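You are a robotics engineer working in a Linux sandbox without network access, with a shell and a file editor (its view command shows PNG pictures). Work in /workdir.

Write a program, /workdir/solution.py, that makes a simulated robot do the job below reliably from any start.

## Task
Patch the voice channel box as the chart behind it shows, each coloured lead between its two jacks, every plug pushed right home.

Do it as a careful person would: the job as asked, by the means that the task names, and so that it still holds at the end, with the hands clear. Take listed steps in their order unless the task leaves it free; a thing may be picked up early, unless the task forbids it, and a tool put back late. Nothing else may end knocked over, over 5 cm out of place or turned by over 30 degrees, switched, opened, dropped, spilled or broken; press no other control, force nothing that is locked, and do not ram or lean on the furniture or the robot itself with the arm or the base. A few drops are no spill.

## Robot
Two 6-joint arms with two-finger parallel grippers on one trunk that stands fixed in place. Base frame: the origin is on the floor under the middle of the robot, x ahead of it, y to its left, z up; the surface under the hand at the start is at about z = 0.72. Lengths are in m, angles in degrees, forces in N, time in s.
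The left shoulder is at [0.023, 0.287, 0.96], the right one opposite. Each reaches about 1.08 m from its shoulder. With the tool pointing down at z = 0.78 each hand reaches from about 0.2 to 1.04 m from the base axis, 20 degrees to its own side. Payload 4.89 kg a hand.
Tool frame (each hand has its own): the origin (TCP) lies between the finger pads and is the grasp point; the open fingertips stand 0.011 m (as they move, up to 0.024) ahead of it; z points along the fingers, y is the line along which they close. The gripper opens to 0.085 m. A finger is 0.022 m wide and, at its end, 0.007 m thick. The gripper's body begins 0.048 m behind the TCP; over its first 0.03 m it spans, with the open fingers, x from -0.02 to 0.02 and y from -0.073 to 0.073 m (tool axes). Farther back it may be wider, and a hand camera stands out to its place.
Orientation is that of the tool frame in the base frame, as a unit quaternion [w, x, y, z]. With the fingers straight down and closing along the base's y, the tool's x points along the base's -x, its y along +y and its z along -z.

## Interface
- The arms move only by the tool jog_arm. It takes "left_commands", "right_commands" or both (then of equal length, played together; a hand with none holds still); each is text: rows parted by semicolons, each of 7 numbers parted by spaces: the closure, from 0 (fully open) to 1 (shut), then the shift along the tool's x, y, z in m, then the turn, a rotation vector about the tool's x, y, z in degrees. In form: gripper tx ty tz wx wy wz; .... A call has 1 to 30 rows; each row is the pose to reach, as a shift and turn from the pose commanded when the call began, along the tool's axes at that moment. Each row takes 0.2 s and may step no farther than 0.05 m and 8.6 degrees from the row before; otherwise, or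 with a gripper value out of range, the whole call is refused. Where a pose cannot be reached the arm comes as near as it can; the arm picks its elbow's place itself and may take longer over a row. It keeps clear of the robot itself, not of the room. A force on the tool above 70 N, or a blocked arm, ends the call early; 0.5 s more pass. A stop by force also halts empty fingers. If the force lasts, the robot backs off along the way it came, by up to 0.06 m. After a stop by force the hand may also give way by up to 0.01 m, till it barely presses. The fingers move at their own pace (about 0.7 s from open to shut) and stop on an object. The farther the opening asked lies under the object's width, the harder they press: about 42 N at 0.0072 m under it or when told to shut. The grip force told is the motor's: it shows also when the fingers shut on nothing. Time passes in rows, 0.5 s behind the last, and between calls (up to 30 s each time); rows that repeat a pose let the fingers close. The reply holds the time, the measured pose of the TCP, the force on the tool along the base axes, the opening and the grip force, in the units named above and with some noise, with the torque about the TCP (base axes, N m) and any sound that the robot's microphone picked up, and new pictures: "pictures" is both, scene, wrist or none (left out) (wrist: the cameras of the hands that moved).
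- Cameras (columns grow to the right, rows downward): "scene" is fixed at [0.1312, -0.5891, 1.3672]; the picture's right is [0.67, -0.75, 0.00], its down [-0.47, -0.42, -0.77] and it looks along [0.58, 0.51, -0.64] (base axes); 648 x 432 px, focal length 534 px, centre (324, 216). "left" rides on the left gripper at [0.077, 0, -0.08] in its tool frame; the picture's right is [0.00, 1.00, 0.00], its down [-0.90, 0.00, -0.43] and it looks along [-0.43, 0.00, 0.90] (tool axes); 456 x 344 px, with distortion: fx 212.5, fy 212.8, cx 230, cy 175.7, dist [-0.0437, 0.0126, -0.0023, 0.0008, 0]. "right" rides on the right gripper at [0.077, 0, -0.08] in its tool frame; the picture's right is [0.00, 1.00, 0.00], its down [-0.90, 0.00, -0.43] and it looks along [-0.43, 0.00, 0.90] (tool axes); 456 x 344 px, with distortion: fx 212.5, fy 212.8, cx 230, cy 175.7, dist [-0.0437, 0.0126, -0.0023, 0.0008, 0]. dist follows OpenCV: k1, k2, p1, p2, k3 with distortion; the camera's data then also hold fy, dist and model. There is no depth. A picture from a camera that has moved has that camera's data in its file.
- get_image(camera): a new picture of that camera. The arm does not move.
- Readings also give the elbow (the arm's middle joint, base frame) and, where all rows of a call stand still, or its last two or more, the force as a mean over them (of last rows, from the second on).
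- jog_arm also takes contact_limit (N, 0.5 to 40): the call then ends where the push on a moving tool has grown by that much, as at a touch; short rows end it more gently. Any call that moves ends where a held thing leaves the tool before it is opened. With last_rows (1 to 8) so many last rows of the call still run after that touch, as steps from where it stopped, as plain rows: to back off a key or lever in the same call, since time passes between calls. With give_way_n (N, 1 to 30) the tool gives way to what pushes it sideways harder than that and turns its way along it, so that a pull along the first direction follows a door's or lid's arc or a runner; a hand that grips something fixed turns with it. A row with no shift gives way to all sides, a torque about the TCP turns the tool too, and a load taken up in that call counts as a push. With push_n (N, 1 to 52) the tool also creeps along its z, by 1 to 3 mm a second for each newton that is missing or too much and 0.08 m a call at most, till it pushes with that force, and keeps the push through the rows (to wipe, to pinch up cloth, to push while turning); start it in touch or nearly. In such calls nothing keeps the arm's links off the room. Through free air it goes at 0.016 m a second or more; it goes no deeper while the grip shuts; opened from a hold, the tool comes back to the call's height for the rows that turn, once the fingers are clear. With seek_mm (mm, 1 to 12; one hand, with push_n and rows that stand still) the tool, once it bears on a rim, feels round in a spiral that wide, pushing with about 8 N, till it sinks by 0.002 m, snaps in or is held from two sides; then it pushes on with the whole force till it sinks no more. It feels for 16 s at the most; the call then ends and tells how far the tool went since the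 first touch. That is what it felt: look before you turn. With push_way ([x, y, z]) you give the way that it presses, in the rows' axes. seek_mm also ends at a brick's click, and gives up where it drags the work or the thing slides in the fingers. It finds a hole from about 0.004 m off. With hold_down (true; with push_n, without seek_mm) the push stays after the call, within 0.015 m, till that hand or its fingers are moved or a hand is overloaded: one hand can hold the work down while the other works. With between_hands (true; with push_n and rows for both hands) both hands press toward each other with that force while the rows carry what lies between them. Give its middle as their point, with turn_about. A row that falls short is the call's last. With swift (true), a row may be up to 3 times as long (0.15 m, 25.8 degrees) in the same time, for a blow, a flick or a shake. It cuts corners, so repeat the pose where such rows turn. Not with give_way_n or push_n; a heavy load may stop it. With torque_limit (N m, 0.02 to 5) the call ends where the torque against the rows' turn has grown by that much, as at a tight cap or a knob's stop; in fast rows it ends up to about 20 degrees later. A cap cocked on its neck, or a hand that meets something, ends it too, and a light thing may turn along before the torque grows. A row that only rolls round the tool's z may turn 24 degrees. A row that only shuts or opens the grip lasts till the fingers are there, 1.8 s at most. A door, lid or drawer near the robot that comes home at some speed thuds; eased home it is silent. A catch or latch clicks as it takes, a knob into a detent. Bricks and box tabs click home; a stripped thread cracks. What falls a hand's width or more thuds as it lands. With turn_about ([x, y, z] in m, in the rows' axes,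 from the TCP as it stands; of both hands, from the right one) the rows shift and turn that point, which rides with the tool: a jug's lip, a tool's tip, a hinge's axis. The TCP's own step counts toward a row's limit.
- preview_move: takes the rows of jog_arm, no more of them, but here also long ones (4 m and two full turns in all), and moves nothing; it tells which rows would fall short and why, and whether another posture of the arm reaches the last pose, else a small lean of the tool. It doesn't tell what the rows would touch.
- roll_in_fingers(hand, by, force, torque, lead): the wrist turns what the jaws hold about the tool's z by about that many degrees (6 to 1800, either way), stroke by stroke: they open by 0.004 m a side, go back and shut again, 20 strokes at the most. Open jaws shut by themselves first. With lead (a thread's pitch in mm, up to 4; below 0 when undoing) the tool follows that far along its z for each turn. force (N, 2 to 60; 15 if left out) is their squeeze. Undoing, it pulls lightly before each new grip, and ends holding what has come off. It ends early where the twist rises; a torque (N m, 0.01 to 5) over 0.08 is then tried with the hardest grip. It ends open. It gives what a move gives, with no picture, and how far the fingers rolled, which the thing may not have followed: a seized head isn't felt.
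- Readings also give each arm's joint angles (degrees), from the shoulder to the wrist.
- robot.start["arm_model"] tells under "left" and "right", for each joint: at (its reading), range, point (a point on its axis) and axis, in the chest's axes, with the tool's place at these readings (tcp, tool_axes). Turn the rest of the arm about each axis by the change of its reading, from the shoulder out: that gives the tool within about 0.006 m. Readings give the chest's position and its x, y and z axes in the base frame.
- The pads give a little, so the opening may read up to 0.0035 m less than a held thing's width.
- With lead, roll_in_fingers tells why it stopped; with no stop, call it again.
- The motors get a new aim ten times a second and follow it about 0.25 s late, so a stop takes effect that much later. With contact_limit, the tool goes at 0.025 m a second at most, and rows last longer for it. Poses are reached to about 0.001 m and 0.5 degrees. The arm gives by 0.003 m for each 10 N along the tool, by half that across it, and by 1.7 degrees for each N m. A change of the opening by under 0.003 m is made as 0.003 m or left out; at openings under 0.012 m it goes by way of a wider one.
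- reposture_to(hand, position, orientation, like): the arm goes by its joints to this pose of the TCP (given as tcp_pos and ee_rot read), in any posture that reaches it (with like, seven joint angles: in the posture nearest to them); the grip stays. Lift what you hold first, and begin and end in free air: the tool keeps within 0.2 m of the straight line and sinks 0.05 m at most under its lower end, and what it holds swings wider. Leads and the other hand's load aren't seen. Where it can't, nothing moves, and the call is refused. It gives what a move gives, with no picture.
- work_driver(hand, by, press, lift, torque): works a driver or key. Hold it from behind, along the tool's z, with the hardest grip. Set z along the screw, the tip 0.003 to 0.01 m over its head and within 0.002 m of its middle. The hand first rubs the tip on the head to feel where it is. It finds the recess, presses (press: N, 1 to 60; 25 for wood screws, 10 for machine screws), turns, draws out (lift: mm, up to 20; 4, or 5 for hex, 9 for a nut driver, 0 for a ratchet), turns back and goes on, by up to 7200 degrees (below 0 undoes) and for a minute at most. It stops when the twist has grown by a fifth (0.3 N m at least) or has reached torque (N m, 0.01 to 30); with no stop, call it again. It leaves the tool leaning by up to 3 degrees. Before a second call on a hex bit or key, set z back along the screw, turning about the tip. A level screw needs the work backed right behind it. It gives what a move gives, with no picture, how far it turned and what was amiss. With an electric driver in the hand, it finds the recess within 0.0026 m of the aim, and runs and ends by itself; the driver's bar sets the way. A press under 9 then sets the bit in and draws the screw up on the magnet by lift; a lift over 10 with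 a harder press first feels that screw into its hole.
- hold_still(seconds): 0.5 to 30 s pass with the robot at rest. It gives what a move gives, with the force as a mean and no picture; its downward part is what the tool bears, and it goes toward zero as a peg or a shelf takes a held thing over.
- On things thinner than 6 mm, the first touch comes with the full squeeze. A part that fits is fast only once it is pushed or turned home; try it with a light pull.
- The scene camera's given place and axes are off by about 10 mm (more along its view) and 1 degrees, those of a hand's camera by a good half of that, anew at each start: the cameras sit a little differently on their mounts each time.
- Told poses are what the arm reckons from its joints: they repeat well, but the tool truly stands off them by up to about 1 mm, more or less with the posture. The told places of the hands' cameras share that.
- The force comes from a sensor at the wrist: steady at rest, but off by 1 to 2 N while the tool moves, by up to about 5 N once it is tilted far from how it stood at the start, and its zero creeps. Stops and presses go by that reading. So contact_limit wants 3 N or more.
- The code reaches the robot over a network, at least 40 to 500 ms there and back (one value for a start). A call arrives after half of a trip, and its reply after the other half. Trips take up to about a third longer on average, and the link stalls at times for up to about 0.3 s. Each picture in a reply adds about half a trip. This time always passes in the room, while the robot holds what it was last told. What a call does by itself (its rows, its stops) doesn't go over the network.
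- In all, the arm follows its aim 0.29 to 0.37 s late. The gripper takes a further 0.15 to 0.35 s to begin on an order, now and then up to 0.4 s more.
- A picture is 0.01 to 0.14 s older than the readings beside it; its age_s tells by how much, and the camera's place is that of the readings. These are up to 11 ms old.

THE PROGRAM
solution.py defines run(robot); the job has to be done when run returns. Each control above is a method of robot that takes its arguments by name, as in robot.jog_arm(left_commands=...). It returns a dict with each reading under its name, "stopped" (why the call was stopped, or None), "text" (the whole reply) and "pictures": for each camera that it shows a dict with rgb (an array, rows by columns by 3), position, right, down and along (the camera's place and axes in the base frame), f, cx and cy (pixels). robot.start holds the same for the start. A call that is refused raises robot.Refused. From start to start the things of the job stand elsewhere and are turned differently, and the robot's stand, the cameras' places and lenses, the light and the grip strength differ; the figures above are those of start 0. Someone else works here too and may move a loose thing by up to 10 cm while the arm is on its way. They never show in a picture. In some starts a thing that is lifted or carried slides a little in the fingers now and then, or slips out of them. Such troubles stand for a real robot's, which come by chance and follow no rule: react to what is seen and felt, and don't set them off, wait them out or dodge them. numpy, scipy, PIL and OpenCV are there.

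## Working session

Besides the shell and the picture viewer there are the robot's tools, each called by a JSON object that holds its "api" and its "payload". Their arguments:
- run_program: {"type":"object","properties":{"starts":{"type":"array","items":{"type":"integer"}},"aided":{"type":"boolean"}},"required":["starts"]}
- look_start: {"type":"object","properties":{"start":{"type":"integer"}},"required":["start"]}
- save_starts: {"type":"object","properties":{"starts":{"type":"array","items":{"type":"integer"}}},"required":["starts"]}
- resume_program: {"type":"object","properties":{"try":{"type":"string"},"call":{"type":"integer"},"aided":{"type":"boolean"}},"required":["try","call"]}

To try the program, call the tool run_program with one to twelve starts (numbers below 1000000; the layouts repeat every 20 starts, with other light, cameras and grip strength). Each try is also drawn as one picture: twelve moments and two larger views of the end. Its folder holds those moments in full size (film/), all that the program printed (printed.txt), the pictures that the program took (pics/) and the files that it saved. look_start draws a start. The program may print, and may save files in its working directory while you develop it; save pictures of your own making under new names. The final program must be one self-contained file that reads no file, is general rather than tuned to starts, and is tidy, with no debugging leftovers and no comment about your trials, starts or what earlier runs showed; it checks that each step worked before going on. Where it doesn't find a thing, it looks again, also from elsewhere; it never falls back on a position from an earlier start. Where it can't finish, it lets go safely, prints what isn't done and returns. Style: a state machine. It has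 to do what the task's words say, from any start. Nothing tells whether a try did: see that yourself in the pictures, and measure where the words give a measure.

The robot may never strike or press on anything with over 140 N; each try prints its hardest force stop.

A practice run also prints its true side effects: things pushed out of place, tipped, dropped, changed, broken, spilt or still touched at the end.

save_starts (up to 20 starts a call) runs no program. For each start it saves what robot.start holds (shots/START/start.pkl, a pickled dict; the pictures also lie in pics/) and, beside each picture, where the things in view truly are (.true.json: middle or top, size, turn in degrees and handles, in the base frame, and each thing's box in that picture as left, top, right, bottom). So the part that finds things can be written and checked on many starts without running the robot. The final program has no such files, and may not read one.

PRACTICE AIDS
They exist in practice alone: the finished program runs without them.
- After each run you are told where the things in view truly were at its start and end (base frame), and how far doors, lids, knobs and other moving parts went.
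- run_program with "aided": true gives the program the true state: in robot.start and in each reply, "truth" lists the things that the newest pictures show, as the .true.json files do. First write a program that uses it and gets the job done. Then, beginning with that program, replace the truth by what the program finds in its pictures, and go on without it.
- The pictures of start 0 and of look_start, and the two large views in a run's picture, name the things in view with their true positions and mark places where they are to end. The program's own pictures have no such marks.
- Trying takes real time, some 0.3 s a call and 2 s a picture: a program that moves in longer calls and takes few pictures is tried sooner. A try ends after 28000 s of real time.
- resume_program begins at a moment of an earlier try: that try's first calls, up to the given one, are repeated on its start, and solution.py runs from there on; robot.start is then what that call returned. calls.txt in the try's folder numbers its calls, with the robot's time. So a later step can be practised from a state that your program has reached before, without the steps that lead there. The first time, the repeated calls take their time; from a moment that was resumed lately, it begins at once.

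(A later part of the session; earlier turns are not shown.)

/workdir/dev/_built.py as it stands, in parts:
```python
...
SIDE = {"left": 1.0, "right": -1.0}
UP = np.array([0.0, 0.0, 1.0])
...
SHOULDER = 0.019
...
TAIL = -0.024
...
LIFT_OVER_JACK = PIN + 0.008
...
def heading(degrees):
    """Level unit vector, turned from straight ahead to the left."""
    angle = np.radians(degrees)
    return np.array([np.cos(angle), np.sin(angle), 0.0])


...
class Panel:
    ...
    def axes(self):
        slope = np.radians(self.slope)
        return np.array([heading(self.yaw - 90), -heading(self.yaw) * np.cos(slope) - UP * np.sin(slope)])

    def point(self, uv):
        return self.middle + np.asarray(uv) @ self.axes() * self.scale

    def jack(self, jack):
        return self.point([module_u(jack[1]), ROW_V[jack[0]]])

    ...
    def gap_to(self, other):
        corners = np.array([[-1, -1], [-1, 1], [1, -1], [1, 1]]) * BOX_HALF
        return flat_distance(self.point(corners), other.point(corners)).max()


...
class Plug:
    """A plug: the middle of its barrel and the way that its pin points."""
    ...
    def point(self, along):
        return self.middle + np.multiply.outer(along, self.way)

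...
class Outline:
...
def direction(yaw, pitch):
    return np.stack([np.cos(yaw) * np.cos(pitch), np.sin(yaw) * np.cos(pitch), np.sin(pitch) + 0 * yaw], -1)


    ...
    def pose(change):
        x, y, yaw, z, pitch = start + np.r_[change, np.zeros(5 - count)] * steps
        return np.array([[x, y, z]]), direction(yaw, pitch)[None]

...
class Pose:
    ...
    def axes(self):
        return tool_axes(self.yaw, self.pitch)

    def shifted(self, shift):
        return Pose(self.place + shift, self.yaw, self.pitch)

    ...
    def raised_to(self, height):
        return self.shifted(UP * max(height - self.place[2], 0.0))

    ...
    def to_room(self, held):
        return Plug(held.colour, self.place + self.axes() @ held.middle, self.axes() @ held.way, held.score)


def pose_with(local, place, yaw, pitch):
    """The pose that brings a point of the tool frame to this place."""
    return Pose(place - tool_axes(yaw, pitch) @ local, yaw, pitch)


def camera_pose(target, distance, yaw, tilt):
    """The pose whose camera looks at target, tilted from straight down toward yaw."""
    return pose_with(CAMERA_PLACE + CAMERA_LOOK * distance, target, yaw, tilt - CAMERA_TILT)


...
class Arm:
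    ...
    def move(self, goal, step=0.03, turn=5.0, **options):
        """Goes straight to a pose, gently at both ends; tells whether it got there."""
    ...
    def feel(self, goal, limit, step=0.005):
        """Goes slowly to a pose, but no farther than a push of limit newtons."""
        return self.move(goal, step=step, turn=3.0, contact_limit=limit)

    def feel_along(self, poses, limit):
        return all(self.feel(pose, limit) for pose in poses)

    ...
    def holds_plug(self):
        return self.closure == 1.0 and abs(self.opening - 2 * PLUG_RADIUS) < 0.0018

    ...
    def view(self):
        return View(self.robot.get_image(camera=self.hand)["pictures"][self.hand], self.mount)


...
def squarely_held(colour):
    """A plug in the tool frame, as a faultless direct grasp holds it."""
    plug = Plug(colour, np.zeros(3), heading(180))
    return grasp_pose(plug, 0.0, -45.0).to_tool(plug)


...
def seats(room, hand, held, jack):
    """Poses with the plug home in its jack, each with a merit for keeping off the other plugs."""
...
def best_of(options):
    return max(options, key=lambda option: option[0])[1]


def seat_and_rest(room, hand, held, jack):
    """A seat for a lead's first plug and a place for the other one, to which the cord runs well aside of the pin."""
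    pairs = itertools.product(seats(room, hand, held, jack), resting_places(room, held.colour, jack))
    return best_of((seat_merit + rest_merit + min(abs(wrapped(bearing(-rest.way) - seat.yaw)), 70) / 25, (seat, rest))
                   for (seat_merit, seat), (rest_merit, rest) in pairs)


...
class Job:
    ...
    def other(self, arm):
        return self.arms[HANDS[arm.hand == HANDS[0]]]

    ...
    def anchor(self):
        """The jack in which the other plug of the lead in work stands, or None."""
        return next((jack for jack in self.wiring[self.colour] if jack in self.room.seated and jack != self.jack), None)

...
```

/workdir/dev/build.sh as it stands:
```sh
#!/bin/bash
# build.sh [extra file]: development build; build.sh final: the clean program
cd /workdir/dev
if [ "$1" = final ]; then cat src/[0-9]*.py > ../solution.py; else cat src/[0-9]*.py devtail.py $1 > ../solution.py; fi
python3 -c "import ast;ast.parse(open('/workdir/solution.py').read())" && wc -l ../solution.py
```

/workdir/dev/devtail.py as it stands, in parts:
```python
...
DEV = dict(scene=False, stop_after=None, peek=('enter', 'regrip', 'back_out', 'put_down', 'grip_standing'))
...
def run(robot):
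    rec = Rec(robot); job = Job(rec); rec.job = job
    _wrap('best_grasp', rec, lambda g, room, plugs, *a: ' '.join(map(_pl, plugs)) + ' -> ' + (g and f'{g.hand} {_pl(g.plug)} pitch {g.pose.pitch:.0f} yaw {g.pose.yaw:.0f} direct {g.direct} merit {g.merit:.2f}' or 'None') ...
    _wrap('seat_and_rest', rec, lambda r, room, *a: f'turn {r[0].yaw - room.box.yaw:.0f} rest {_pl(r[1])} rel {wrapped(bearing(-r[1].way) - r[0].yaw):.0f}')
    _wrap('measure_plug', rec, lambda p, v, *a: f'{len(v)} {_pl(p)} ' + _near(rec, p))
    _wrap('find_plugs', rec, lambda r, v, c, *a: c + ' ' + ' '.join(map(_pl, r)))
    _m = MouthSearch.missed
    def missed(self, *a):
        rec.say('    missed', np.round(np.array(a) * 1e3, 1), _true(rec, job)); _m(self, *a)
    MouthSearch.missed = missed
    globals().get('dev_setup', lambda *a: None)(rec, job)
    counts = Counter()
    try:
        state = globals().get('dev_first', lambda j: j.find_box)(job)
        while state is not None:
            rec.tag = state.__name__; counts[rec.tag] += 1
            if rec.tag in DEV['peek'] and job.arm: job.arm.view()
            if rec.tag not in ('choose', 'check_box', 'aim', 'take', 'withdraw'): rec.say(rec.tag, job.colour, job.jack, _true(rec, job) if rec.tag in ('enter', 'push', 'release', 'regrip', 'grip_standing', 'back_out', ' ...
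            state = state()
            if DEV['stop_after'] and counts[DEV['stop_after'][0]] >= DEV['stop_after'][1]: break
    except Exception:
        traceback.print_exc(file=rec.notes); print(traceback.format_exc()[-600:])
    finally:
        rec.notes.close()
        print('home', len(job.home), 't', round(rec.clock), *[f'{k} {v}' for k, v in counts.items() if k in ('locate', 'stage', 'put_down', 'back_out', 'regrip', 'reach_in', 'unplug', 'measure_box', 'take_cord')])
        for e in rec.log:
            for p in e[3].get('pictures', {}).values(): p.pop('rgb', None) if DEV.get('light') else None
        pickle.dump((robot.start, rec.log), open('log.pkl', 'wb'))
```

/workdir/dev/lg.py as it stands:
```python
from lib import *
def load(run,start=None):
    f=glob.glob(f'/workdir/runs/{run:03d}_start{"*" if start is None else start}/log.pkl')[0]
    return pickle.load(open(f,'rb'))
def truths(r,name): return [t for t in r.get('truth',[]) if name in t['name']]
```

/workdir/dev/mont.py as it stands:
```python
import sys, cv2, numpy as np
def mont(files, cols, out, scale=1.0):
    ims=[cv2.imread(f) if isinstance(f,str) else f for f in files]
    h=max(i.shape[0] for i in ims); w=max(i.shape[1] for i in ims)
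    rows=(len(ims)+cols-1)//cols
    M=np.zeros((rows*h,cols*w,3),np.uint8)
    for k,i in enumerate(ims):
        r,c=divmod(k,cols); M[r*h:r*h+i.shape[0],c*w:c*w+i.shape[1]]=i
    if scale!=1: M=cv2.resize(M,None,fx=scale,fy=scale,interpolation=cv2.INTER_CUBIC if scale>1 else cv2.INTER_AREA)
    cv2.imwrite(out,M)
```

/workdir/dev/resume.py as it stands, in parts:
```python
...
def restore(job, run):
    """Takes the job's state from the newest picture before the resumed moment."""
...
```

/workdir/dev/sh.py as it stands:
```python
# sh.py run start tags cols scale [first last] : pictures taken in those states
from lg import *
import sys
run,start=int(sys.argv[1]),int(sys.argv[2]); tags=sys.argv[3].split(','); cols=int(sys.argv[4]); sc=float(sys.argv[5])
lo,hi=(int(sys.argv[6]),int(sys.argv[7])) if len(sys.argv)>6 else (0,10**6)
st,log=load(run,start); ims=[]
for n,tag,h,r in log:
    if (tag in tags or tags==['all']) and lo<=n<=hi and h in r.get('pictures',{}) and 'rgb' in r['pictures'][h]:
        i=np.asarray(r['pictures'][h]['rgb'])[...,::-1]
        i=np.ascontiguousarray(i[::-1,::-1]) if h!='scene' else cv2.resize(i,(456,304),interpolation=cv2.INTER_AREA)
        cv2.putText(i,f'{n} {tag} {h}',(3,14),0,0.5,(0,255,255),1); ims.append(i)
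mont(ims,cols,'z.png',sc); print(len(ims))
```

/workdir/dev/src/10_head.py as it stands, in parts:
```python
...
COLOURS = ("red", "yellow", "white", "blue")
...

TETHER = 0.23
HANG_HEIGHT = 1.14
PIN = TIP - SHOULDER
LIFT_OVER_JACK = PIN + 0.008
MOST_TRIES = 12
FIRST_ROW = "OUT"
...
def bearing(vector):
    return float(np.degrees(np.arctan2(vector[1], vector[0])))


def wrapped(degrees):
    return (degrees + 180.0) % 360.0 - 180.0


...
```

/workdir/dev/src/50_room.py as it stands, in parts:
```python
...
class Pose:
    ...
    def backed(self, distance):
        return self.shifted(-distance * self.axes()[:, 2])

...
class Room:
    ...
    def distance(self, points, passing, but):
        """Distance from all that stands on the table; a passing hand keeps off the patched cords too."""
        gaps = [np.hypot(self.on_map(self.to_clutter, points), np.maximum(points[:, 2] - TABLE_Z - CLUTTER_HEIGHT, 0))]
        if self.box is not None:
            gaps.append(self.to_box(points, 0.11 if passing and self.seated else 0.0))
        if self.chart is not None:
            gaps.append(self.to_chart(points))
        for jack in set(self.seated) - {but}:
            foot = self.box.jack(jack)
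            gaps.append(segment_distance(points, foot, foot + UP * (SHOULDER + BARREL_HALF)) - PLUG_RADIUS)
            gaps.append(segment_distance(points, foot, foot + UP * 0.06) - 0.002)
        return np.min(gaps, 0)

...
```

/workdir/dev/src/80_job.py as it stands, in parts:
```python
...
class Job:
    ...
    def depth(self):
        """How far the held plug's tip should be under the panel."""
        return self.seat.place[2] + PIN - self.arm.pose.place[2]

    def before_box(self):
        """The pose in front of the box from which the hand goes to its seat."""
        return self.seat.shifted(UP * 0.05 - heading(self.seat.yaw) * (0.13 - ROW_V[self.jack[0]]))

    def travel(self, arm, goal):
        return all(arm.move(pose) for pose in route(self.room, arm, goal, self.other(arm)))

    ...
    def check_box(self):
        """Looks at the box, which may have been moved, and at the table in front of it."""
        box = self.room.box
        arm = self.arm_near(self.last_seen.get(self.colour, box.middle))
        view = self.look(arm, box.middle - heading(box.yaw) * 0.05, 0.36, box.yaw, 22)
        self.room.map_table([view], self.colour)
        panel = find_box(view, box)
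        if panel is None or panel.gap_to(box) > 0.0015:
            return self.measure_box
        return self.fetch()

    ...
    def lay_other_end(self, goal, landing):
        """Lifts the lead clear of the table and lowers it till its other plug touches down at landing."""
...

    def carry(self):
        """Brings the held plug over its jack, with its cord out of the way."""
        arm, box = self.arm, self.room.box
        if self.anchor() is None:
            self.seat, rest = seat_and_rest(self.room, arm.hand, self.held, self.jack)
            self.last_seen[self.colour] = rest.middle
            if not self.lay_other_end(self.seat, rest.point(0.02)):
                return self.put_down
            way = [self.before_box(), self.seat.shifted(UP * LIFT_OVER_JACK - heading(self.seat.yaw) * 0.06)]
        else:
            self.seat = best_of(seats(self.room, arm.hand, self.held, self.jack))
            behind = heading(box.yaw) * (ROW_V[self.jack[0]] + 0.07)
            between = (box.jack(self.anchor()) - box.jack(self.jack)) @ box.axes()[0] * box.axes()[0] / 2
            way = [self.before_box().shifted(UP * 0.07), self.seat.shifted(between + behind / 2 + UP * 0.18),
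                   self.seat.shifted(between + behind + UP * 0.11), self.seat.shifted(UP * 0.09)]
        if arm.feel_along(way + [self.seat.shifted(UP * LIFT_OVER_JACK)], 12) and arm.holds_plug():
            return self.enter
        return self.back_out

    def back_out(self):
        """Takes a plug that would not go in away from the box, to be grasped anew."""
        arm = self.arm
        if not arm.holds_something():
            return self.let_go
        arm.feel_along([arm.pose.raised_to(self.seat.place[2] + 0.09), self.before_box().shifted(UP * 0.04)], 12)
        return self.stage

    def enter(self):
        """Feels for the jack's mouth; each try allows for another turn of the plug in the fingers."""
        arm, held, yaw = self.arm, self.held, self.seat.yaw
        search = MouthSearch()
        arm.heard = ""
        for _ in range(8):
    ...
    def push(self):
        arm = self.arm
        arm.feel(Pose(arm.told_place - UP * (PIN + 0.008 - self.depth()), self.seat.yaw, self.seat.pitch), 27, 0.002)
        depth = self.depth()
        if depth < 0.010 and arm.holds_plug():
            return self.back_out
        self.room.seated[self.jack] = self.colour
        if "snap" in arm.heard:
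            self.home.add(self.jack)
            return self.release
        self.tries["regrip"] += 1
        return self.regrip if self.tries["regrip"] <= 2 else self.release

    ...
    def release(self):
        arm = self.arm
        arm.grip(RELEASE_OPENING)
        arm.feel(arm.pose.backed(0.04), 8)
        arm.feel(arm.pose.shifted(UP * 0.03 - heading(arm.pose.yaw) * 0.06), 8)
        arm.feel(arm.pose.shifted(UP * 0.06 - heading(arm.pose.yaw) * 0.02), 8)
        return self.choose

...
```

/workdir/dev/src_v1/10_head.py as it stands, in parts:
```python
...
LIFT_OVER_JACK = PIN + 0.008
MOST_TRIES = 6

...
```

View /workdir/dev/z.png

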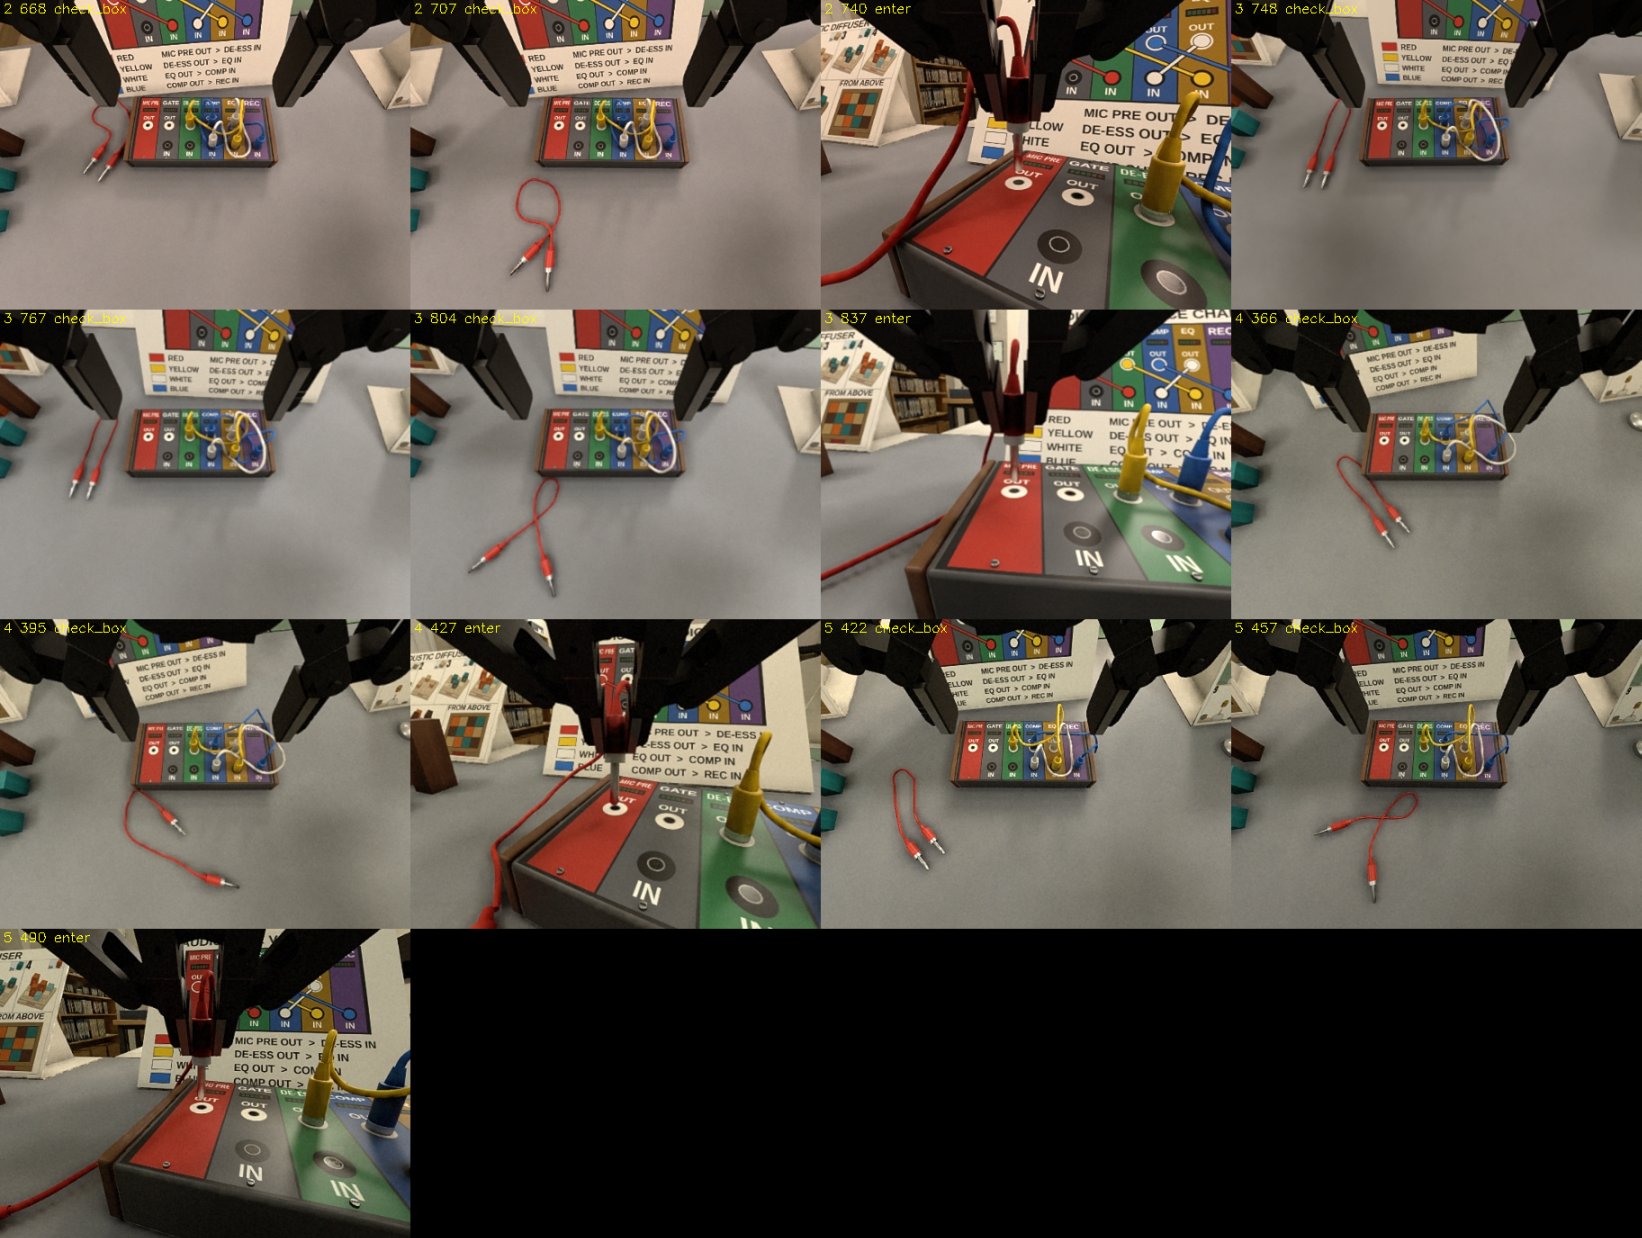

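```bash
cd /workdir/runs; for s in 1 2 3; do grep -E "\] (carry|enter) blue" 015_start$s/notes.txt | head -4; done; sed -n 55,75p 015_start2/calls.txt | cut -c1-110; cat ../dev/x2.py | tail -32; cat ../dev/lib.py
```

```text
[54 114s] carry blue ('OUT', 3) 
[66 163s] enter blue ('OUT', 3) true -0.9 0.4 43.4 tilt 1 pitch 45
[104 249s] carry blue ('IN', 5) 
[112 282s] enter blue ('IN', 5) true -0.8 -0.2 44.4 tilt 1 pitch 45
[54 125s] carry blue ('OUT', 3) 
[66 177s] enter blue ('OUT', 3) true -0.4 -0.2 43.2 tilt 0 pitch 46
[98 255s] carry blue ('IN', 5) 
[106 288s] enter blue ('IN', 5) true 2.3 -0.7 43.2 tilt 4 pitch 45
[60 144s] carry blue ('OUT', 3) 
[72 196s] enter blue ('OUT', 3) true 0.4 -1.1 41.1 tilt 0 pitch 55
[108 287s] carry blue ('IN', 5) 
[116 323s] enter blue ('IN', 5) true 1.0 -0.7 42.2 tilt 3 pitch 45
55 129.9 s jog_arm
56 133.9 s jog_arm
57 139.1 s jog_arm
58 144.2 s jog_arm
59 149.0 s jog_arm
60 151.8 s jog_arm
61 155.2 s jog_arm
62 162.1 s jog_arm
63 168.7 s jog_arm
64 172.9 s jog_arm
65 176.7 s jog_arm
66 176.9 s get_image
67 178.5 s jog_arm
68 182.9 s jog_arm
69 187.1 s jog_arm
70 189.4 s jog_arm
71 192.4 s jog_arm
72 196.4 s jog_arm
73 200.3 s jog_arm
74 204.5 s jog_arm
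75 208.8 s jog_arm
    arm, box = job.arm, job.room.box; helper = job.other(arm); rec = job.arm.robot; rec.tag = 'x'
    j = box.jack(job.jack); s = SIDE[helper.hand]
    top = camera_pose(j + UP * 0.01, 0.27, box.yaw - s * 80, 38)
    helper.move(top.raised_to(1.1)); helper.move(top)
    seat = job.seat; helper.view(); arm.view()
    levels = []
    for d in (0.007, -0.007):
        p = seat.shifted(UP * (PIN + 0.005) + heading(seat.yaw + 90) * d); arm.move(p); arm.feel(p.shifted(-UP * 0.009), 4, 0.001)
        levels.append(arm.pose.place[2] - seat.place[2] - PIN); arm.move(p)
    print('levels', np.array(levels) * 1e3)
    base = seat.shifted(UP * (PIN + min(levels) + 0.001))
    arm.move(base)
    out = []
    for a in range(0, 360, 45):
        r = 0.0
        for rr in np.arange(0.005, 0.046, 0.005):
            p = base.shifted(heading(box.yaw + a) * rr)
            if job.room.clearance(arm.hand, p, arm.opening) < 0.001 or min([flat_distance(j + heading(box.yaw + a) * rr, box.jack(o)) for o in job.room.seated]) < 0.02: break
            r = rr
        ok = arm.feel(base.shifted(heading(box.yaw + a) * r), 4); out.append((a, int(r * 1e3), ok))
        arm.move(base)
    print(out)
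    arm.move(seat.shifted(UP * LIFT_OVER_JACK)); helper.view(); arm.view()
    st = job.enter()
    if st == job.push:
        report(job, 'in')
        for k in range(12):
            arm.move(Pose(arm.told_place - UP * (0.012 if k == 0 else 0.0015), job.seat.yaw, job.seat.pitch), 0.002); report(job, 'step')
            if arm.robot.log[-1][3][arm.hand + '_force'][2] > 24: break
        print('depth', job.depth(), arm.heard)
    helper.view(); arm.view()
    return None
import glob,pickle,re,json,time,os
_src=''.join(open(f).read() for f in sorted(glob.glob('/workdir/dev/src/[0-9]*.py')))
open('/workdir/dev/_built.py','w').write(_src)
from _built import *
from mont import mont
def loadall(run):
    out={}
    for f in glob.glob(f'/workdir/runs/{run:03d}_*/log.pkl'):
        out[int(re.search(r'start(\d+)',f).group(1))]=pickle.load(open(f,'rb'))
    return dict(sorted(out.items()))
np.set_printoptions(precision=4,suppress=True,linewidth=200)
```

```bash
cd /workdir/dev; cat resume.py - > x3.py <<'E'
def watch(job):
    helper = job.other(job.arm); helper.view()
def arc_pose(job, tail, yaw, turn):
    """pose with the held plug's tail there and its pin turned from straight up by turn"""
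    up = np.degrees(np.arctan2(job.held.way[0], job.held.way[2])) - 180
    return pose_with(job.held.point(TAIL), tail, yaw, up + turn)
def dev_first(job):
    restore(job, 15)
    arm, box = job.arm, job.room.box; helper = job.other(arm); rec = job.arm.robot; rec.tag = 'x'
    job.held = squarely_held(job.colour)
    job.held = Plug(job.colour, job.held.middle, arm.pose.axes().T @ heading(arm.pose.yaw + 180))
    j = box.jack(job.jack); a = box.jack(job.anchor()) + UP * (SHOULDER - TAIL); s = SIDE[helper.hand]
    top = camera_pose(a + UP * 0.07 - heading(box.yaw) * 0.04, 0.36, box.yaw - s * 70, 72)
    helper.move(top.raised_to(1.1)); helper.move(top)
    job.seat = seat = best_of(seats(job.room, arm.hand, job.held, job.jack)); print('turn', seat.yaw - box.yaw)
    L = None
    for variant in (0, 1):
        yaw = box.yaw + 40; e = -heading(yaw)
        el = np.radians((60, 75)[variant]); d = e * np.cos(el) + UP * np.sin(el)
        arm.feel(arm.pose.raised_to(0.93), 6)
        ok = arm.feel(arc_pose(job, a + d * 0.24, yaw, 70), 6)
        arm.feel(arc_pose(job, a + d * 0.34, yaw, 70), 3, 0.002)
        L = np.linalg.norm(arm.pose.to_room(job.held).point(TAIL) - a); print('L', ok, L, arm.stopped and arm.stopped[:30], rec.log[-1][3][arm.hand + '_force'])
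        watch(job)
        if variant == 0:
            for psi in (80, 100, 120, 140, 160, 180):
                p = np.radians(psi); R = L / p
                arm.move(arc_pose(job, a + e * R * (1 - np.cos(p)) + UP * (R * np.sin(p) + 0.04 * psi / 180), yaw, psi))
                if psi in (120, 180): watch(job)
        else:
            arm.move(arc_pose(job, a + e * 0.07 + UP * (L - 0.04), yaw, 120)); watch(job)
            arm.move(arc_pose(job, a + e * 0.07 + UP * (L - 0.11), yaw, 180)); watch(job)
        arm.move(seat.shifted(UP * LIFT_OVER_JACK)); watch(job)
        arm.view()
    return None
E
./build.sh x3.py
```

```text
1488 ../solution.py
```

{"api": "resume_program", "payload": {"try": "015_start2", "call": 98, "aided": true}}

```text
start 2: the program ran to its end; ended at 323 s after 30 calls; force stops 0; side effects: jumper blue b is still touched; picture: runs/019_start2/film.png
truly, at the start (base frame, m): red jumper lead middle [0.769, 0.211, 0.723]; red jumper plug middle [0.661, 0.216, 0.727], turned -124.0 degrees; red jumper plug middle [0.681, 0.245, 0.727], turned -124.0 degrees; yellow jumper lead middle [0.806, -0.269, 0.723]; yellow jumper plug middle [0.693, -0.294, 0.727], turned -68.0 degrees; yellow jumper plug middle [0.706, -0.328, 0.727], turned -68.0 degrees; white jumper lead middle [0.721, 0.297, 0.723]; white jumper plug middle [0.604, 0.304, 0.727], turned -102.0 degrees; white jumper plug middle [0.612, 0.339, 0.727], turned -102.0 degrees; blue jumper lead middle [0.564, -0.143, 0.723]; blue jumper plug middle [0.486, -0.056, 0.727], turned -129.0 degrees; blue jumper plug middle [0.464, -0.084, 0.727], turned -129.0 degrees; tall diffuser block middle [0.735, 0.425, 0.772], turned -94.0 degrees; low diffuser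 block middle [0.66, 0.425, 0.747], turned -88.0 degrees; low diffuser block middle [0.585, 0.425, 0.747], turned -87.0 degrees; medium diffuser block middle [0.66, 0.5, 0.76], turned -87.0 degrees
truly, at the end (base frame, m): red jumper lead middle [0.769, 0.211, 0.723]; red jumper plug middle [0.661, 0.216, 0.727], turned -124.0 degrees; red jumper plug middle [0.681, 0.245, 0.727], turned -124.0 degrees; yellow jumper lead middle [0.806, -0.269, 0.723]; yellow jumper plug middle [0.693, -0.294, 0.727], turned -68.0 degrees; yellow jumper plug middle [0.706, -0.328, 0.727], turned -68.0 degrees; white jumper lead middle [0.721, 0.297, 0.723]; white jumper plug middle [0.604, 0.304, 0.727], turned -102.0 degrees; white jumper plug middle [0.612, 0.339, 0.727], turned -102.0 degrees; blue jumper lead middle [0.659, 0.005, 0.827]; blue jumper plug middle [0.697, 0.004, 0.772], turned -59.0 degrees; blue jumper plug middle [0.645, -0.072, 0.81], turned 125.0 degrees; voice channel box middle [0.699, 0.024, 0.743], turned -99.0 degrees; voice chain chart middle [0.915, 0.025, 0.853], turned -93.0 degrees; low diffuser block middle [0.585, 0.425, 0.747], turned -87.0 degrees; low diffuser block middle [0.66, 0.425, 0.747], turned -88.0 degrees
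turn 0.0
L False 0.23224067956831115 None [-0.5, -1.4, -1.5]
L False 0.21791884420451652 None [-0.6, -1.0, -1.5]
home 1 t 322
```

```bash
cd /workdir/dev; cat ../runs/019_start2/notes.txt | cut -c1-200; python3 sh.py 19 2 x 5 0.75
```

```text
10
```

View /workdir/dev/z.png

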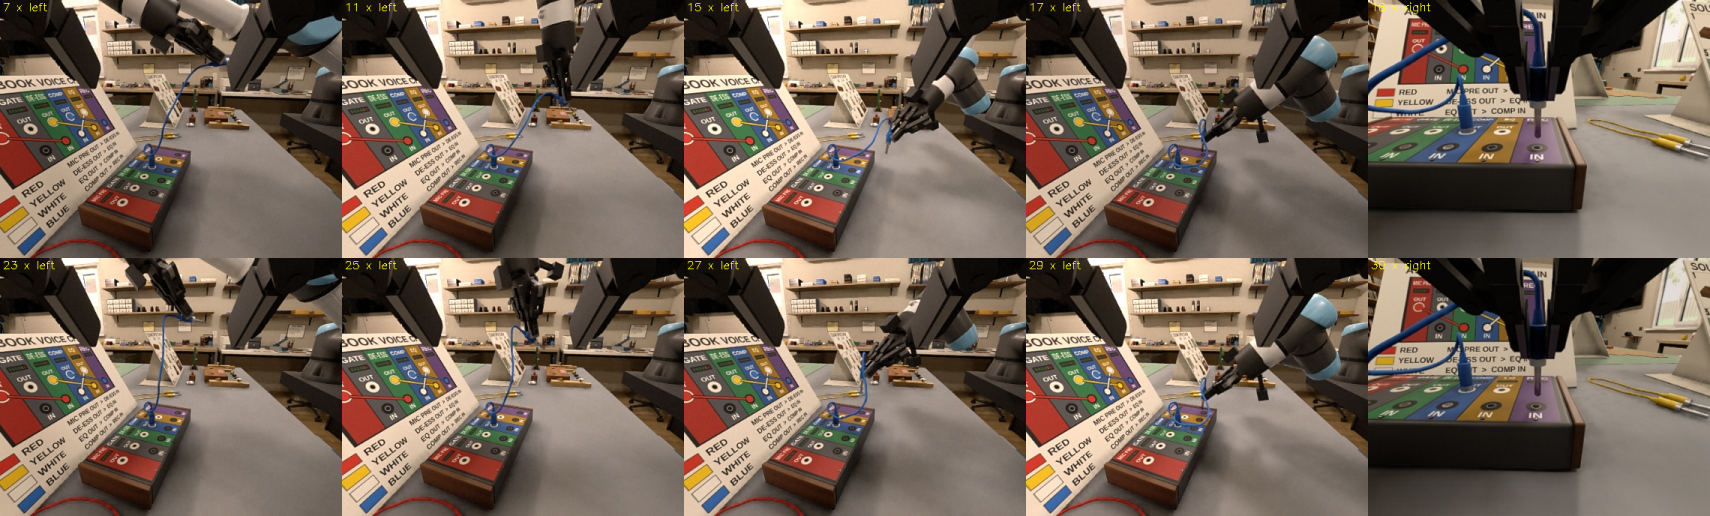

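```bash
cd /workdir/dev; python3 - <<'E'
from lg import *
st,log=load(19,2)
for n,tag,h,r in log[3:7]+log[18:23]:
    if 'clock' in r: print(n,h,{k:v for k,v in r.items() if k.startswith(h) and 'force' not in k and 'torque' not in k and 'open' not in k or k not in ('truth','pictures','clock') and not k.startswith(('left','right','chest'))})
print({k:[(j['at'],j['range']) for j in v['joints']] for k,v in st['arm_model'].items()} if 'arm_model' in st else st.keys())
E
python3 - <<'E'
import pickle
st,log=pickle.load(open('/workdir/runs/015_start2/log.pkl','rb'))
print(st['arm_model']['right'])
E
```

```text
4 right {'stopped': None, 'right_tcp_pos': [0.5611, 0.0109, 0.9844], 'right_ee_rot': [-0.448, 0.061, 0.892, 0.029], 'right_joint angles': [20.7, 52.2, 0.0, 40.1, 42.5, 67.7, 18.0], 'right_elbow': [0.3718, -0.2951, 1.2208], "right joints allow a turn about the tool's z of": [150.0, -190.0]}
5 right {'stopped': None, 'right_tcp_pos': [0.5739, -0.0255, 1.0113], 'right_ee_rot': [-0.483, -0.089, 0.87, -0.046], 'right_joint angles': [22.0, 68.9, 0.0, 4.6, 16.0, 80.7, 5.4], 'right_elbow': [0.4248, -0.265, 1.113], 'right hand out of reach, approached as far as the arm can': 'row 10 (row 10: joint 3 at its end (1 is at the shoulder); short by 0.003 m and 1.0 degrees)', "right joints allow a turn about the tool's z of": [170.0, -180.0]}
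6 right {'stopped': None, 'right_tcp_pos': [0.5689, -0.0355, 1.0261], 'right_ee_rot': [-0.485, -0.104, 0.866, -0.061], 'right_joint angles': [22.2, 69.0, 0.0, 2.3, 13.1, 83.0, 4.7], 'right_elbow': [0.4249, -0.2629, 1.1119], 'right hand out of reach, approached as far as the arm can': 'row 10 (row 10: joint 3 at its end (1 is at the shoulder); short by 0.003 m and 0.0 degrees)', "right joints allow a turn about the tool's z of": [170.0, -180.0]}
19 right {'stopped': None, 'right_tcp_pos': [0.6236, -0.0679, 0.9304], 'right_ee_rot': [0.396, 0.073, 0.915, -0.031], 'right_joint angles': [30.0, 28.2, 0.0, 112.3, 179.9, 117.4, 29.2], 'right_elbow': [0.2301, -0.313, 1.335], "right joints allow a turn about the tool's z of": [140.0, -200.0]}
20 right {'stopped': None, 'right_tcp_pos': [0.631, -0.0488, 0.997], 'right_ee_rot': [-0.071, -0.095, 0.993, -0.006], 'right_joint angles': [21.1, 30.6, 0.0, 70.4, 93.0, 88.4, 10.0], 'right_elbow': [0.2602, -0.3352, 1.3258], "right joints allow a turn about the tool's z of": [160.0, -180.0]}
21 right {'stopped': None, 'right_tcp_pos': [0.635, -0.0397, 1.0334], 'right_ee_rot': [-0.326, -0.18, 0.926, -0.065], 'right_joint angles': [22.3, 65.9, 0.0, 1.3, 28.5, 90.0, 0.3], 'right_elbow': [0.4168, -0.2659, 1.133], 'right hand out of reach, approached as far as the arm can': 'row 12 (row 12: joint 3 at its end (1 is at the shoulder); short by 0.004 m and 3.0 degrees)', "right joints allow a turn about the tool's z of": [170.0, -170.0]}
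22 right {'stopped': None, 'right_tcp_pos': [0.633, -0.0409, 1.0359], 'right_ee_rot': [-0.326, -0.181, 0.926, -0.061], 'right_joint angles': [22.1, 63.7, 0.0, 5.5, 30.4, 89.7, -0.1], 'right_elbow': [0.4101, -0.2699, 1.148], 'right hand out of reach, approached as far as the arm can': 'row 3 (row 3: joint 3 at its end (1 is at the shoulder); short by 0.004 m and 1.0 degrees)', "right joints allow a turn about the tool's z of": [170.0, -170.0]}
{'at': [14.43, 7.73, 0.0, 101.43, 109.18, 89.99, 14.42], 'range': [[-170.0, 170.0], [-95.0, 112.0], [0.0, 0.0], [2.0, 164.0], [-66.0, 273.0], [-170.0, 170.0], [-175.0, 175.0]], 'point': [[0.06, -0.42, 0.0], [0.0256, -0.2864, 0.0], [0.0256, -0.2864, 0.0], [0.1136, -0.399, 0.4211], [0.4722, -0.3067, 0.2925], [0.4406, -0.1837, 0.2925], [0.5375, -0.1588, 0.1926]], 'axis': [[0.0, 0.0, 1.0], [-0.2491, 0.9685, 0.0], [0.0, 0.0, 0.0], [-0.2491, 0.9685, 0.0], [0.2491, -0.9685, 0.0], [-0.9685, -0.2491, -0.0004], [0.0004, 0.0002, -1.0]], 'slides': [False, False, False, False, False, False, False], 'tcp': [0.5375, -0.1588, 0.0505], 'tool_axes': [[-1.0, -0.0001, -0.0004], [-0.0001, 1.0, 0.0002], [0.0004, 0.0002, -1.0]]}Traceback (most recent call last):
  File "<stdin>", line 5, in <module>
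KeyError: 'joints'
```

```bash
cd /workdir/dev; cat resume.py - > x3.py <<'E'
def watch(job):
    helper = job.other(job.arm); helper.view()
def dev_first(job):
    restore(job, 15)
    arm, box = job.arm, job.room.box; helper = job.other(arm); rec = job.arm.robot; rec.tag = 'x'
    job.held = squarely_held(job.colour)
    job.held = Plug(job.colour, job.held.middle, arm.pose.axes().T @ heading(arm.pose.yaw + 180))
    j = box.jack(job.jack); a = box.jack(job.anchor()) + UP * (SHOULDER - TAIL); s = SIDE[helper.hand]
    top = camera_pose(a + UP * 0.05 - heading(box.yaw) * 0.07, 0.28, box.yaw - s * 80, 72)
    helper.move(top.raised_to(1.1)); helper.move(top)
    job.seat = seat = best_of(seats(job.room, arm.hand, job.held, job.jack)); print('turn', seat.yaw - box.yaw)
    yaw = box.yaw; e = -heading(yaw)
    def at(el, dist, pitch):
        el = np.radians(el); d = e * np.cos(el) + UP * np.sin(el)
        return pose_with(job.held.point(TAIL), a + d * dist, yaw, pitch)
    def taut(el, pitch, lim=4):
        ok = arm.feel(at(el, 0.22, pitch), 6)
        arm.feel(at(el, 0.34, pitch), lim, 0.002)
        L = np.linalg.norm(arm.pose.to_room(job.held).point(TAIL) - a); print('L', ok, L, arm.stopped and arm.stopped[:30], rec.log[-1][3][arm.hand + '_force'])
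    arm.feel(at(20, 0.17, -45), 6); watch(job)
    taut(20, -50); watch(job)
    arm.move(at(20, 0.17, -45)); watch(job)
    taut(20, -50); rec.hold_still(seconds=30); rec.hold_still(seconds=30)
    arm.move(at(20, 0.17, -45)); watch(job)
    arm.move(at(70, 0.17, 0)); watch(job)
    taut(80, 0); watch(job)
    arm.move(at(70, 0.17, 0)); watch(job)
    arm.move(seat.shifted(UP * LIFT_OVER_JACK)); watch(job)
    arm.view()
    return None
E
./build.sh x3.py
```

```text
1483 ../solution.py
```

{"api": "resume_program", "payload": {"try": "015_start2", "call": 98, "aided": false}}

```text
start 2: the program ran to its end; ended at 399 s after 31 calls; force stops 0; side effects: jumper blue b is still touched; picture: runs/020_start2/film.png
truly, at the start (base frame, m): red jumper lead middle [0.769, 0.211, 0.723]; red jumper plug middle [0.661, 0.216, 0.727], turned -124.0 degrees; red jumper plug middle [0.681, 0.245, 0.727], turned -124.0 degrees; yellow jumper lead middle [0.806, -0.269, 0.723]; yellow jumper plug middle [0.693, -0.294, 0.727], turned -68.0 degrees; yellow jumper plug middle [0.706, -0.328, 0.727], turned -68.0 degrees; white jumper lead middle [0.721, 0.297, 0.723]; white jumper plug middle [0.604, 0.304, 0.727], turned -102.0 degrees; white jumper plug middle [0.612, 0.339, 0.727], turned -102.0 degrees; blue jumper lead middle [0.564, -0.143, 0.723]; blue jumper plug middle [0.486, -0.056, 0.727], turned -129.0 degrees; blue jumper plug middle [0.464, -0.084, 0.727], turned -129.0 degrees; tall diffuser block middle [0.735, 0.425, 0.772], turned -94.0 degrees; low diffuser block middle [0.66, 0.425, 0.747], turned -88.0 degrees; low diffuser block middle [0.585, 0.425, 0.747], turned -87.0 degrees; medium diffuser block middle [0.66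, 0.5, 0.76], turned -87.0 degrees
truly, at the end (base frame, m): red jumper lead middle [0.769, 0.211, 0.723]; red jumper plug middle [0.661, 0.216, 0.727], turned -124.0 degrees; red jumper plug middle [0.681, 0.245, 0.727], turned -124.0 degrees; yellow jumper lead middle [0.806, -0.269, 0.723]; yellow jumper plug middle [0.693, -0.294, 0.727], turned -68.0 degrees; yellow jumper plug middle [0.706, -0.328, 0.727], turned -68.0 degrees; white jumper lead middle [0.721, 0.297, 0.723]; white jumper plug middle [0.604, 0.304, 0.727], turned -102.0 degrees; white jumper plug middle [0.612, 0.339, 0.727], turned -102.0 degrees; blue jumper lead middle [0.679, -0.067, 0.816]; blue jumper plug middle [0.697, 0.004, 0.772], turned -57.0 degrees; blue jumper plug middle [0.643, -0.071, 0.809], turned 126.0 degrees; voice channel box middle [0.699, 0.024, 0.743], turned -99.0 degrees; voice chain chart middle [0.915, 0.025, 0.853], turned -93.0 degrees; low diffuser block middle [0.66, 0.425, 0.747], turned -88.0 degrees; low diffuser block middle [0.585, 0.425, 0.747], turned -87.0 degrees
turn 0.0
L True 0.32316159821354035 stopped in row 15 (right hand) [4.3, -1.5, -2.9]
L True 0.3217946915730901 stopped in row 14 (right hand) [3.2, -1.4, -2.5]
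L True 0.31637070948020113 stopped in row 11 (right hand) [0.0, 0.0, -4.0]
home 1 t 398
```

```bash
cd /workdir/dev; cat ../runs/020_start2/notes.txt | cut -c1-200; python3 sh.py 20 2 x 3 1.0
```

```text
[8 286s]   ! x right [0.3868, 0.0526, 0.941] F [4.3, -1.5, -2.9] open 0.0132 lim 4  stopped in row 15 (right hand): contact
[15 307s]   ! x right [0.3879, 0.0525, 0.9398] F [3.2, -1.4, -2.5] open 0.0132 lim 4  stopped in row 14 (right hand): contact
[23 392s]   ! x right [0.6196, 0.0161, 1.1256] F [0.0, 0.0, -4.0] open 0.0132 lim 4  stopped in row 11 (right hand): contact
9
```

View /workdir/dev/z.png

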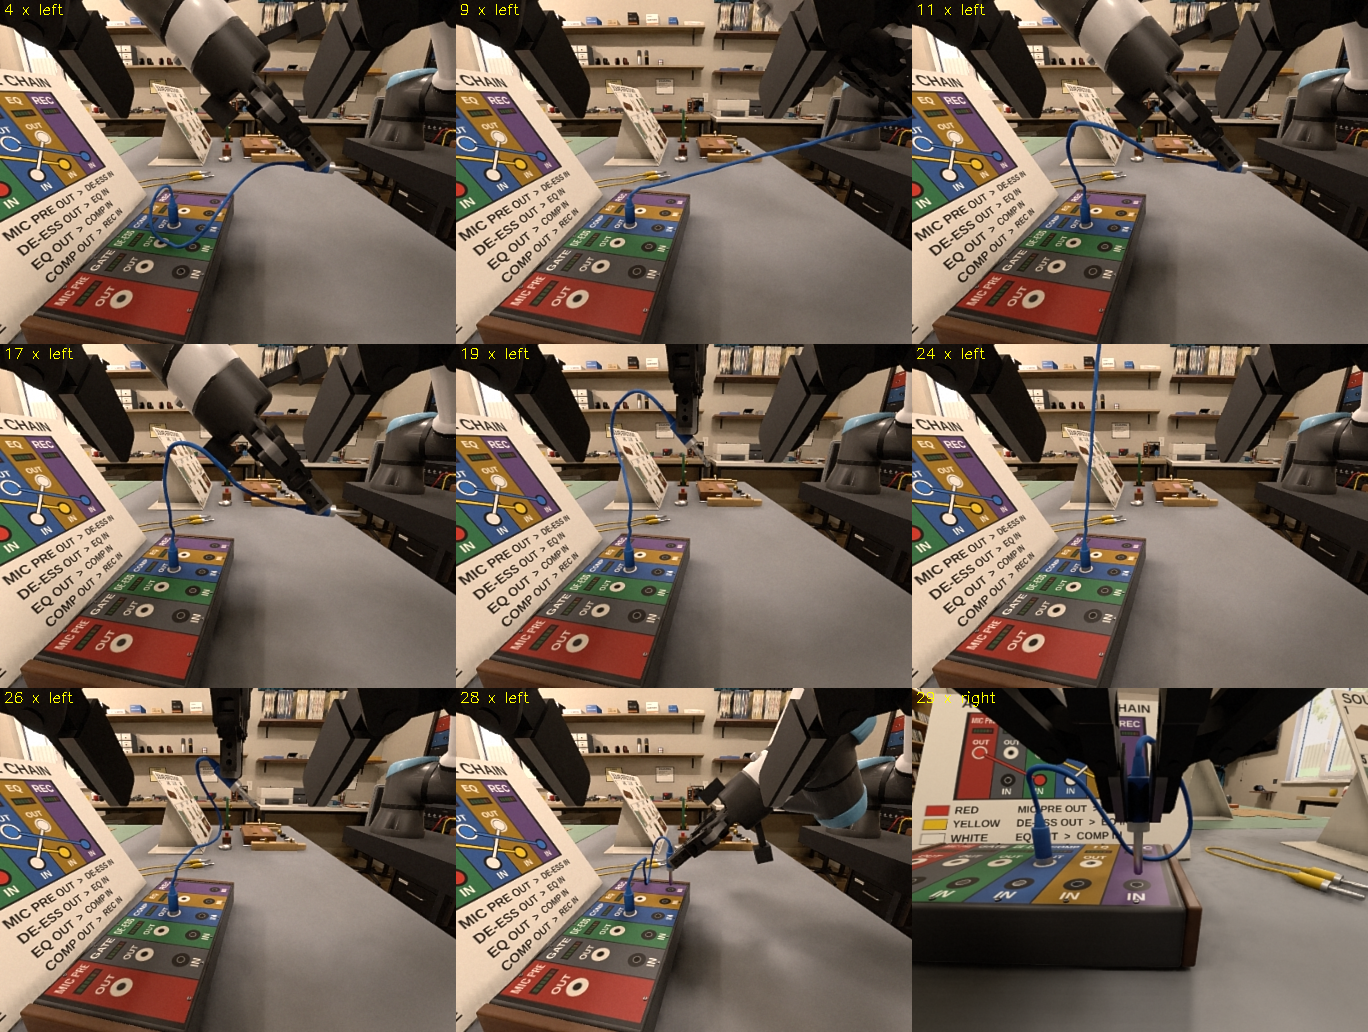

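```bash
cd /workdir/dev; python3 - <<'E'
import re
p='src/80_job.py'; s=open(p).read()
old=s[s.index("    def carry(self):"):s.index("    def back_out(self):")]
new='''    def carry(self):
        """Brings a lead's first plug over its jack, and leaves the other one on the table in front."""
        arm = self.arm
        if self.anchor() is not None:
            return self.raise_arch
        self.seat, rest = seat_and_rest(self.room, arm.hand, self.held, self.jack)
        self.last_seen[self.colour] = rest.middle
        if not self.lay_other_end(self.seat, rest.point(0.02)):
            return self.put_down
        above = self.seat.shifted(UP * LIFT_OVER_JACK)
        way = [self.before_box(), above.shifted(-heading(above.yaw) * 0.06), above]
        return self.enter if arm.feel_along(way, 12) and arm.holds_plug() else self.back_out

    def raise_arch(self):
        """Brings a lead's second plug over its jack.  The cord is drawn straight first, so that it rises in an arch."""
        arm, held, box = self.arm, self.held, self.room.box
        self.seat = best_of(seats(self.room, arm.hand, held, self.jack))
        root = box.jack(self.anchor()) + UP * (SHOULDER - TAIL)
        yaw = box.yaw + PULL_SHARE * wrapped(bearing(root - box.jack(self.jack)) - box.yaw)

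        def along_cord(distance, slope, droop):
            tail = root + distance * direction(np.radians(yaw + 180), np.radians(slope))
            return pose_with(held.point(TAIL), tail, yaw, self.seat.pitch - 90 + droop)

        if not arm.feel_along([arm.pose.raised_to(0.86), along_cord(0.24, 20, 0)], 6):
            return self.back_out
        arm.feel(along_cord(CORD_LENGTH + 0.015, 20, 0), 3, 0.002)
        way = [along_cord(0.24, 22, 5), along_cord(0.17, 35, 45), self.seat.shifted(UP * 0.07 - heading(yaw) * 0.02),
               self.seat.shifted(UP * LIFT_OVER_JACK)]
        return self.enter if arm.feel_along(way, 12) and arm.holds_plug() else self.back_out

'''
s=s.replace(old,new)
s=s.replace("(PIN + 0.008 - self.depth()), self.seat.yaw","(PIN + 0.014 - self.depth()), self.seat.yaw")
s=s.replace("panel.gap_to(box) > 0.0015","panel.gap_to(box) > 0.0022")
s=s.replace('''        arm.feel(arm.pose.backed(0.04), 8)
        arm.feel(arm.pose.shifted(UP * 0.03 - heading(arm.pose.yaw) * 0.06), 8)
        arm.feel(arm.pose.shifted(UP * 0.06 - heading(arm.pose.yaw) * 0.02), 8)
''','''        arm.feel(arm.pose.backed(0.04), 5)
        arm.feel(arm.pose.shifted(UP * 0.02 - heading(arm.pose.yaw) * 0.08), 4)
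        arm.feel(arm.pose.shifted(UP * 0.07 - heading(arm.pose.yaw) * 0.04), 4)
''')
open(p,'w').write(s)
p='src/10_head.py'; s=open(p).read()
s=s.replace("TETHER = 0.23\n","CORD_LENGTH = 0.32\nPULL_SHARE = 0.5\nTETHER = 0.23\n").replace("MOST_TRIES = 12","MOST_TRIES = 6")
open(p,'w').write(s)
p='src/50_room.py'; s=open(p).read()
s=s.replace("0.11 if passing and self.seated","0.17 if passing and self.seated")
open(p,'w').write(s)
p='devtail.py'; s=open(p).read()
s=s.replace("            if rec.tag not in ('choose',","""            if rec.tag == 'release' and DEV.get('gap', True): job.arm.view()
            if rec.tag == 'choose' and DEV.get('side', True) and last == 'release':
                tag = rec.tag; rec.tag = 'side'; a = job.arm; b = job.room.box
                a.closure = 0.0; job.travel(a, camera_pose(b.point([0.04, 0.0]) + UP * 0.07, 0.27, b.yaw - 20 * SIDE[a.hand], 62)); a.view(); rec.tag = tag
            last = rec.tag
            if rec.tag not in ('choose',""").replace("    counts = Counter()\n","    counts = Counter(); last = ''\n")
s=s.replace("        rec.notes.close()\n","""        Z = {}
        for e in rec.log:
            for c in COLOURS:
                T = [t for t in e[3].get('truth', []) if t['name'] == c + ' jumper plug']
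                if len(T) == 2: Z[c] = [round((t['centre'][2] - 0.772) * 1e3) for t in T]
        if Z: print('proud', *[f'{c[0]}{z}' for c, z in Z.items() if any(z)], end=' ')
        rec.notes.close()
""")
open(p,'w').write(s)
E
./build.sh
```

```text
1451 ../solution.py
```

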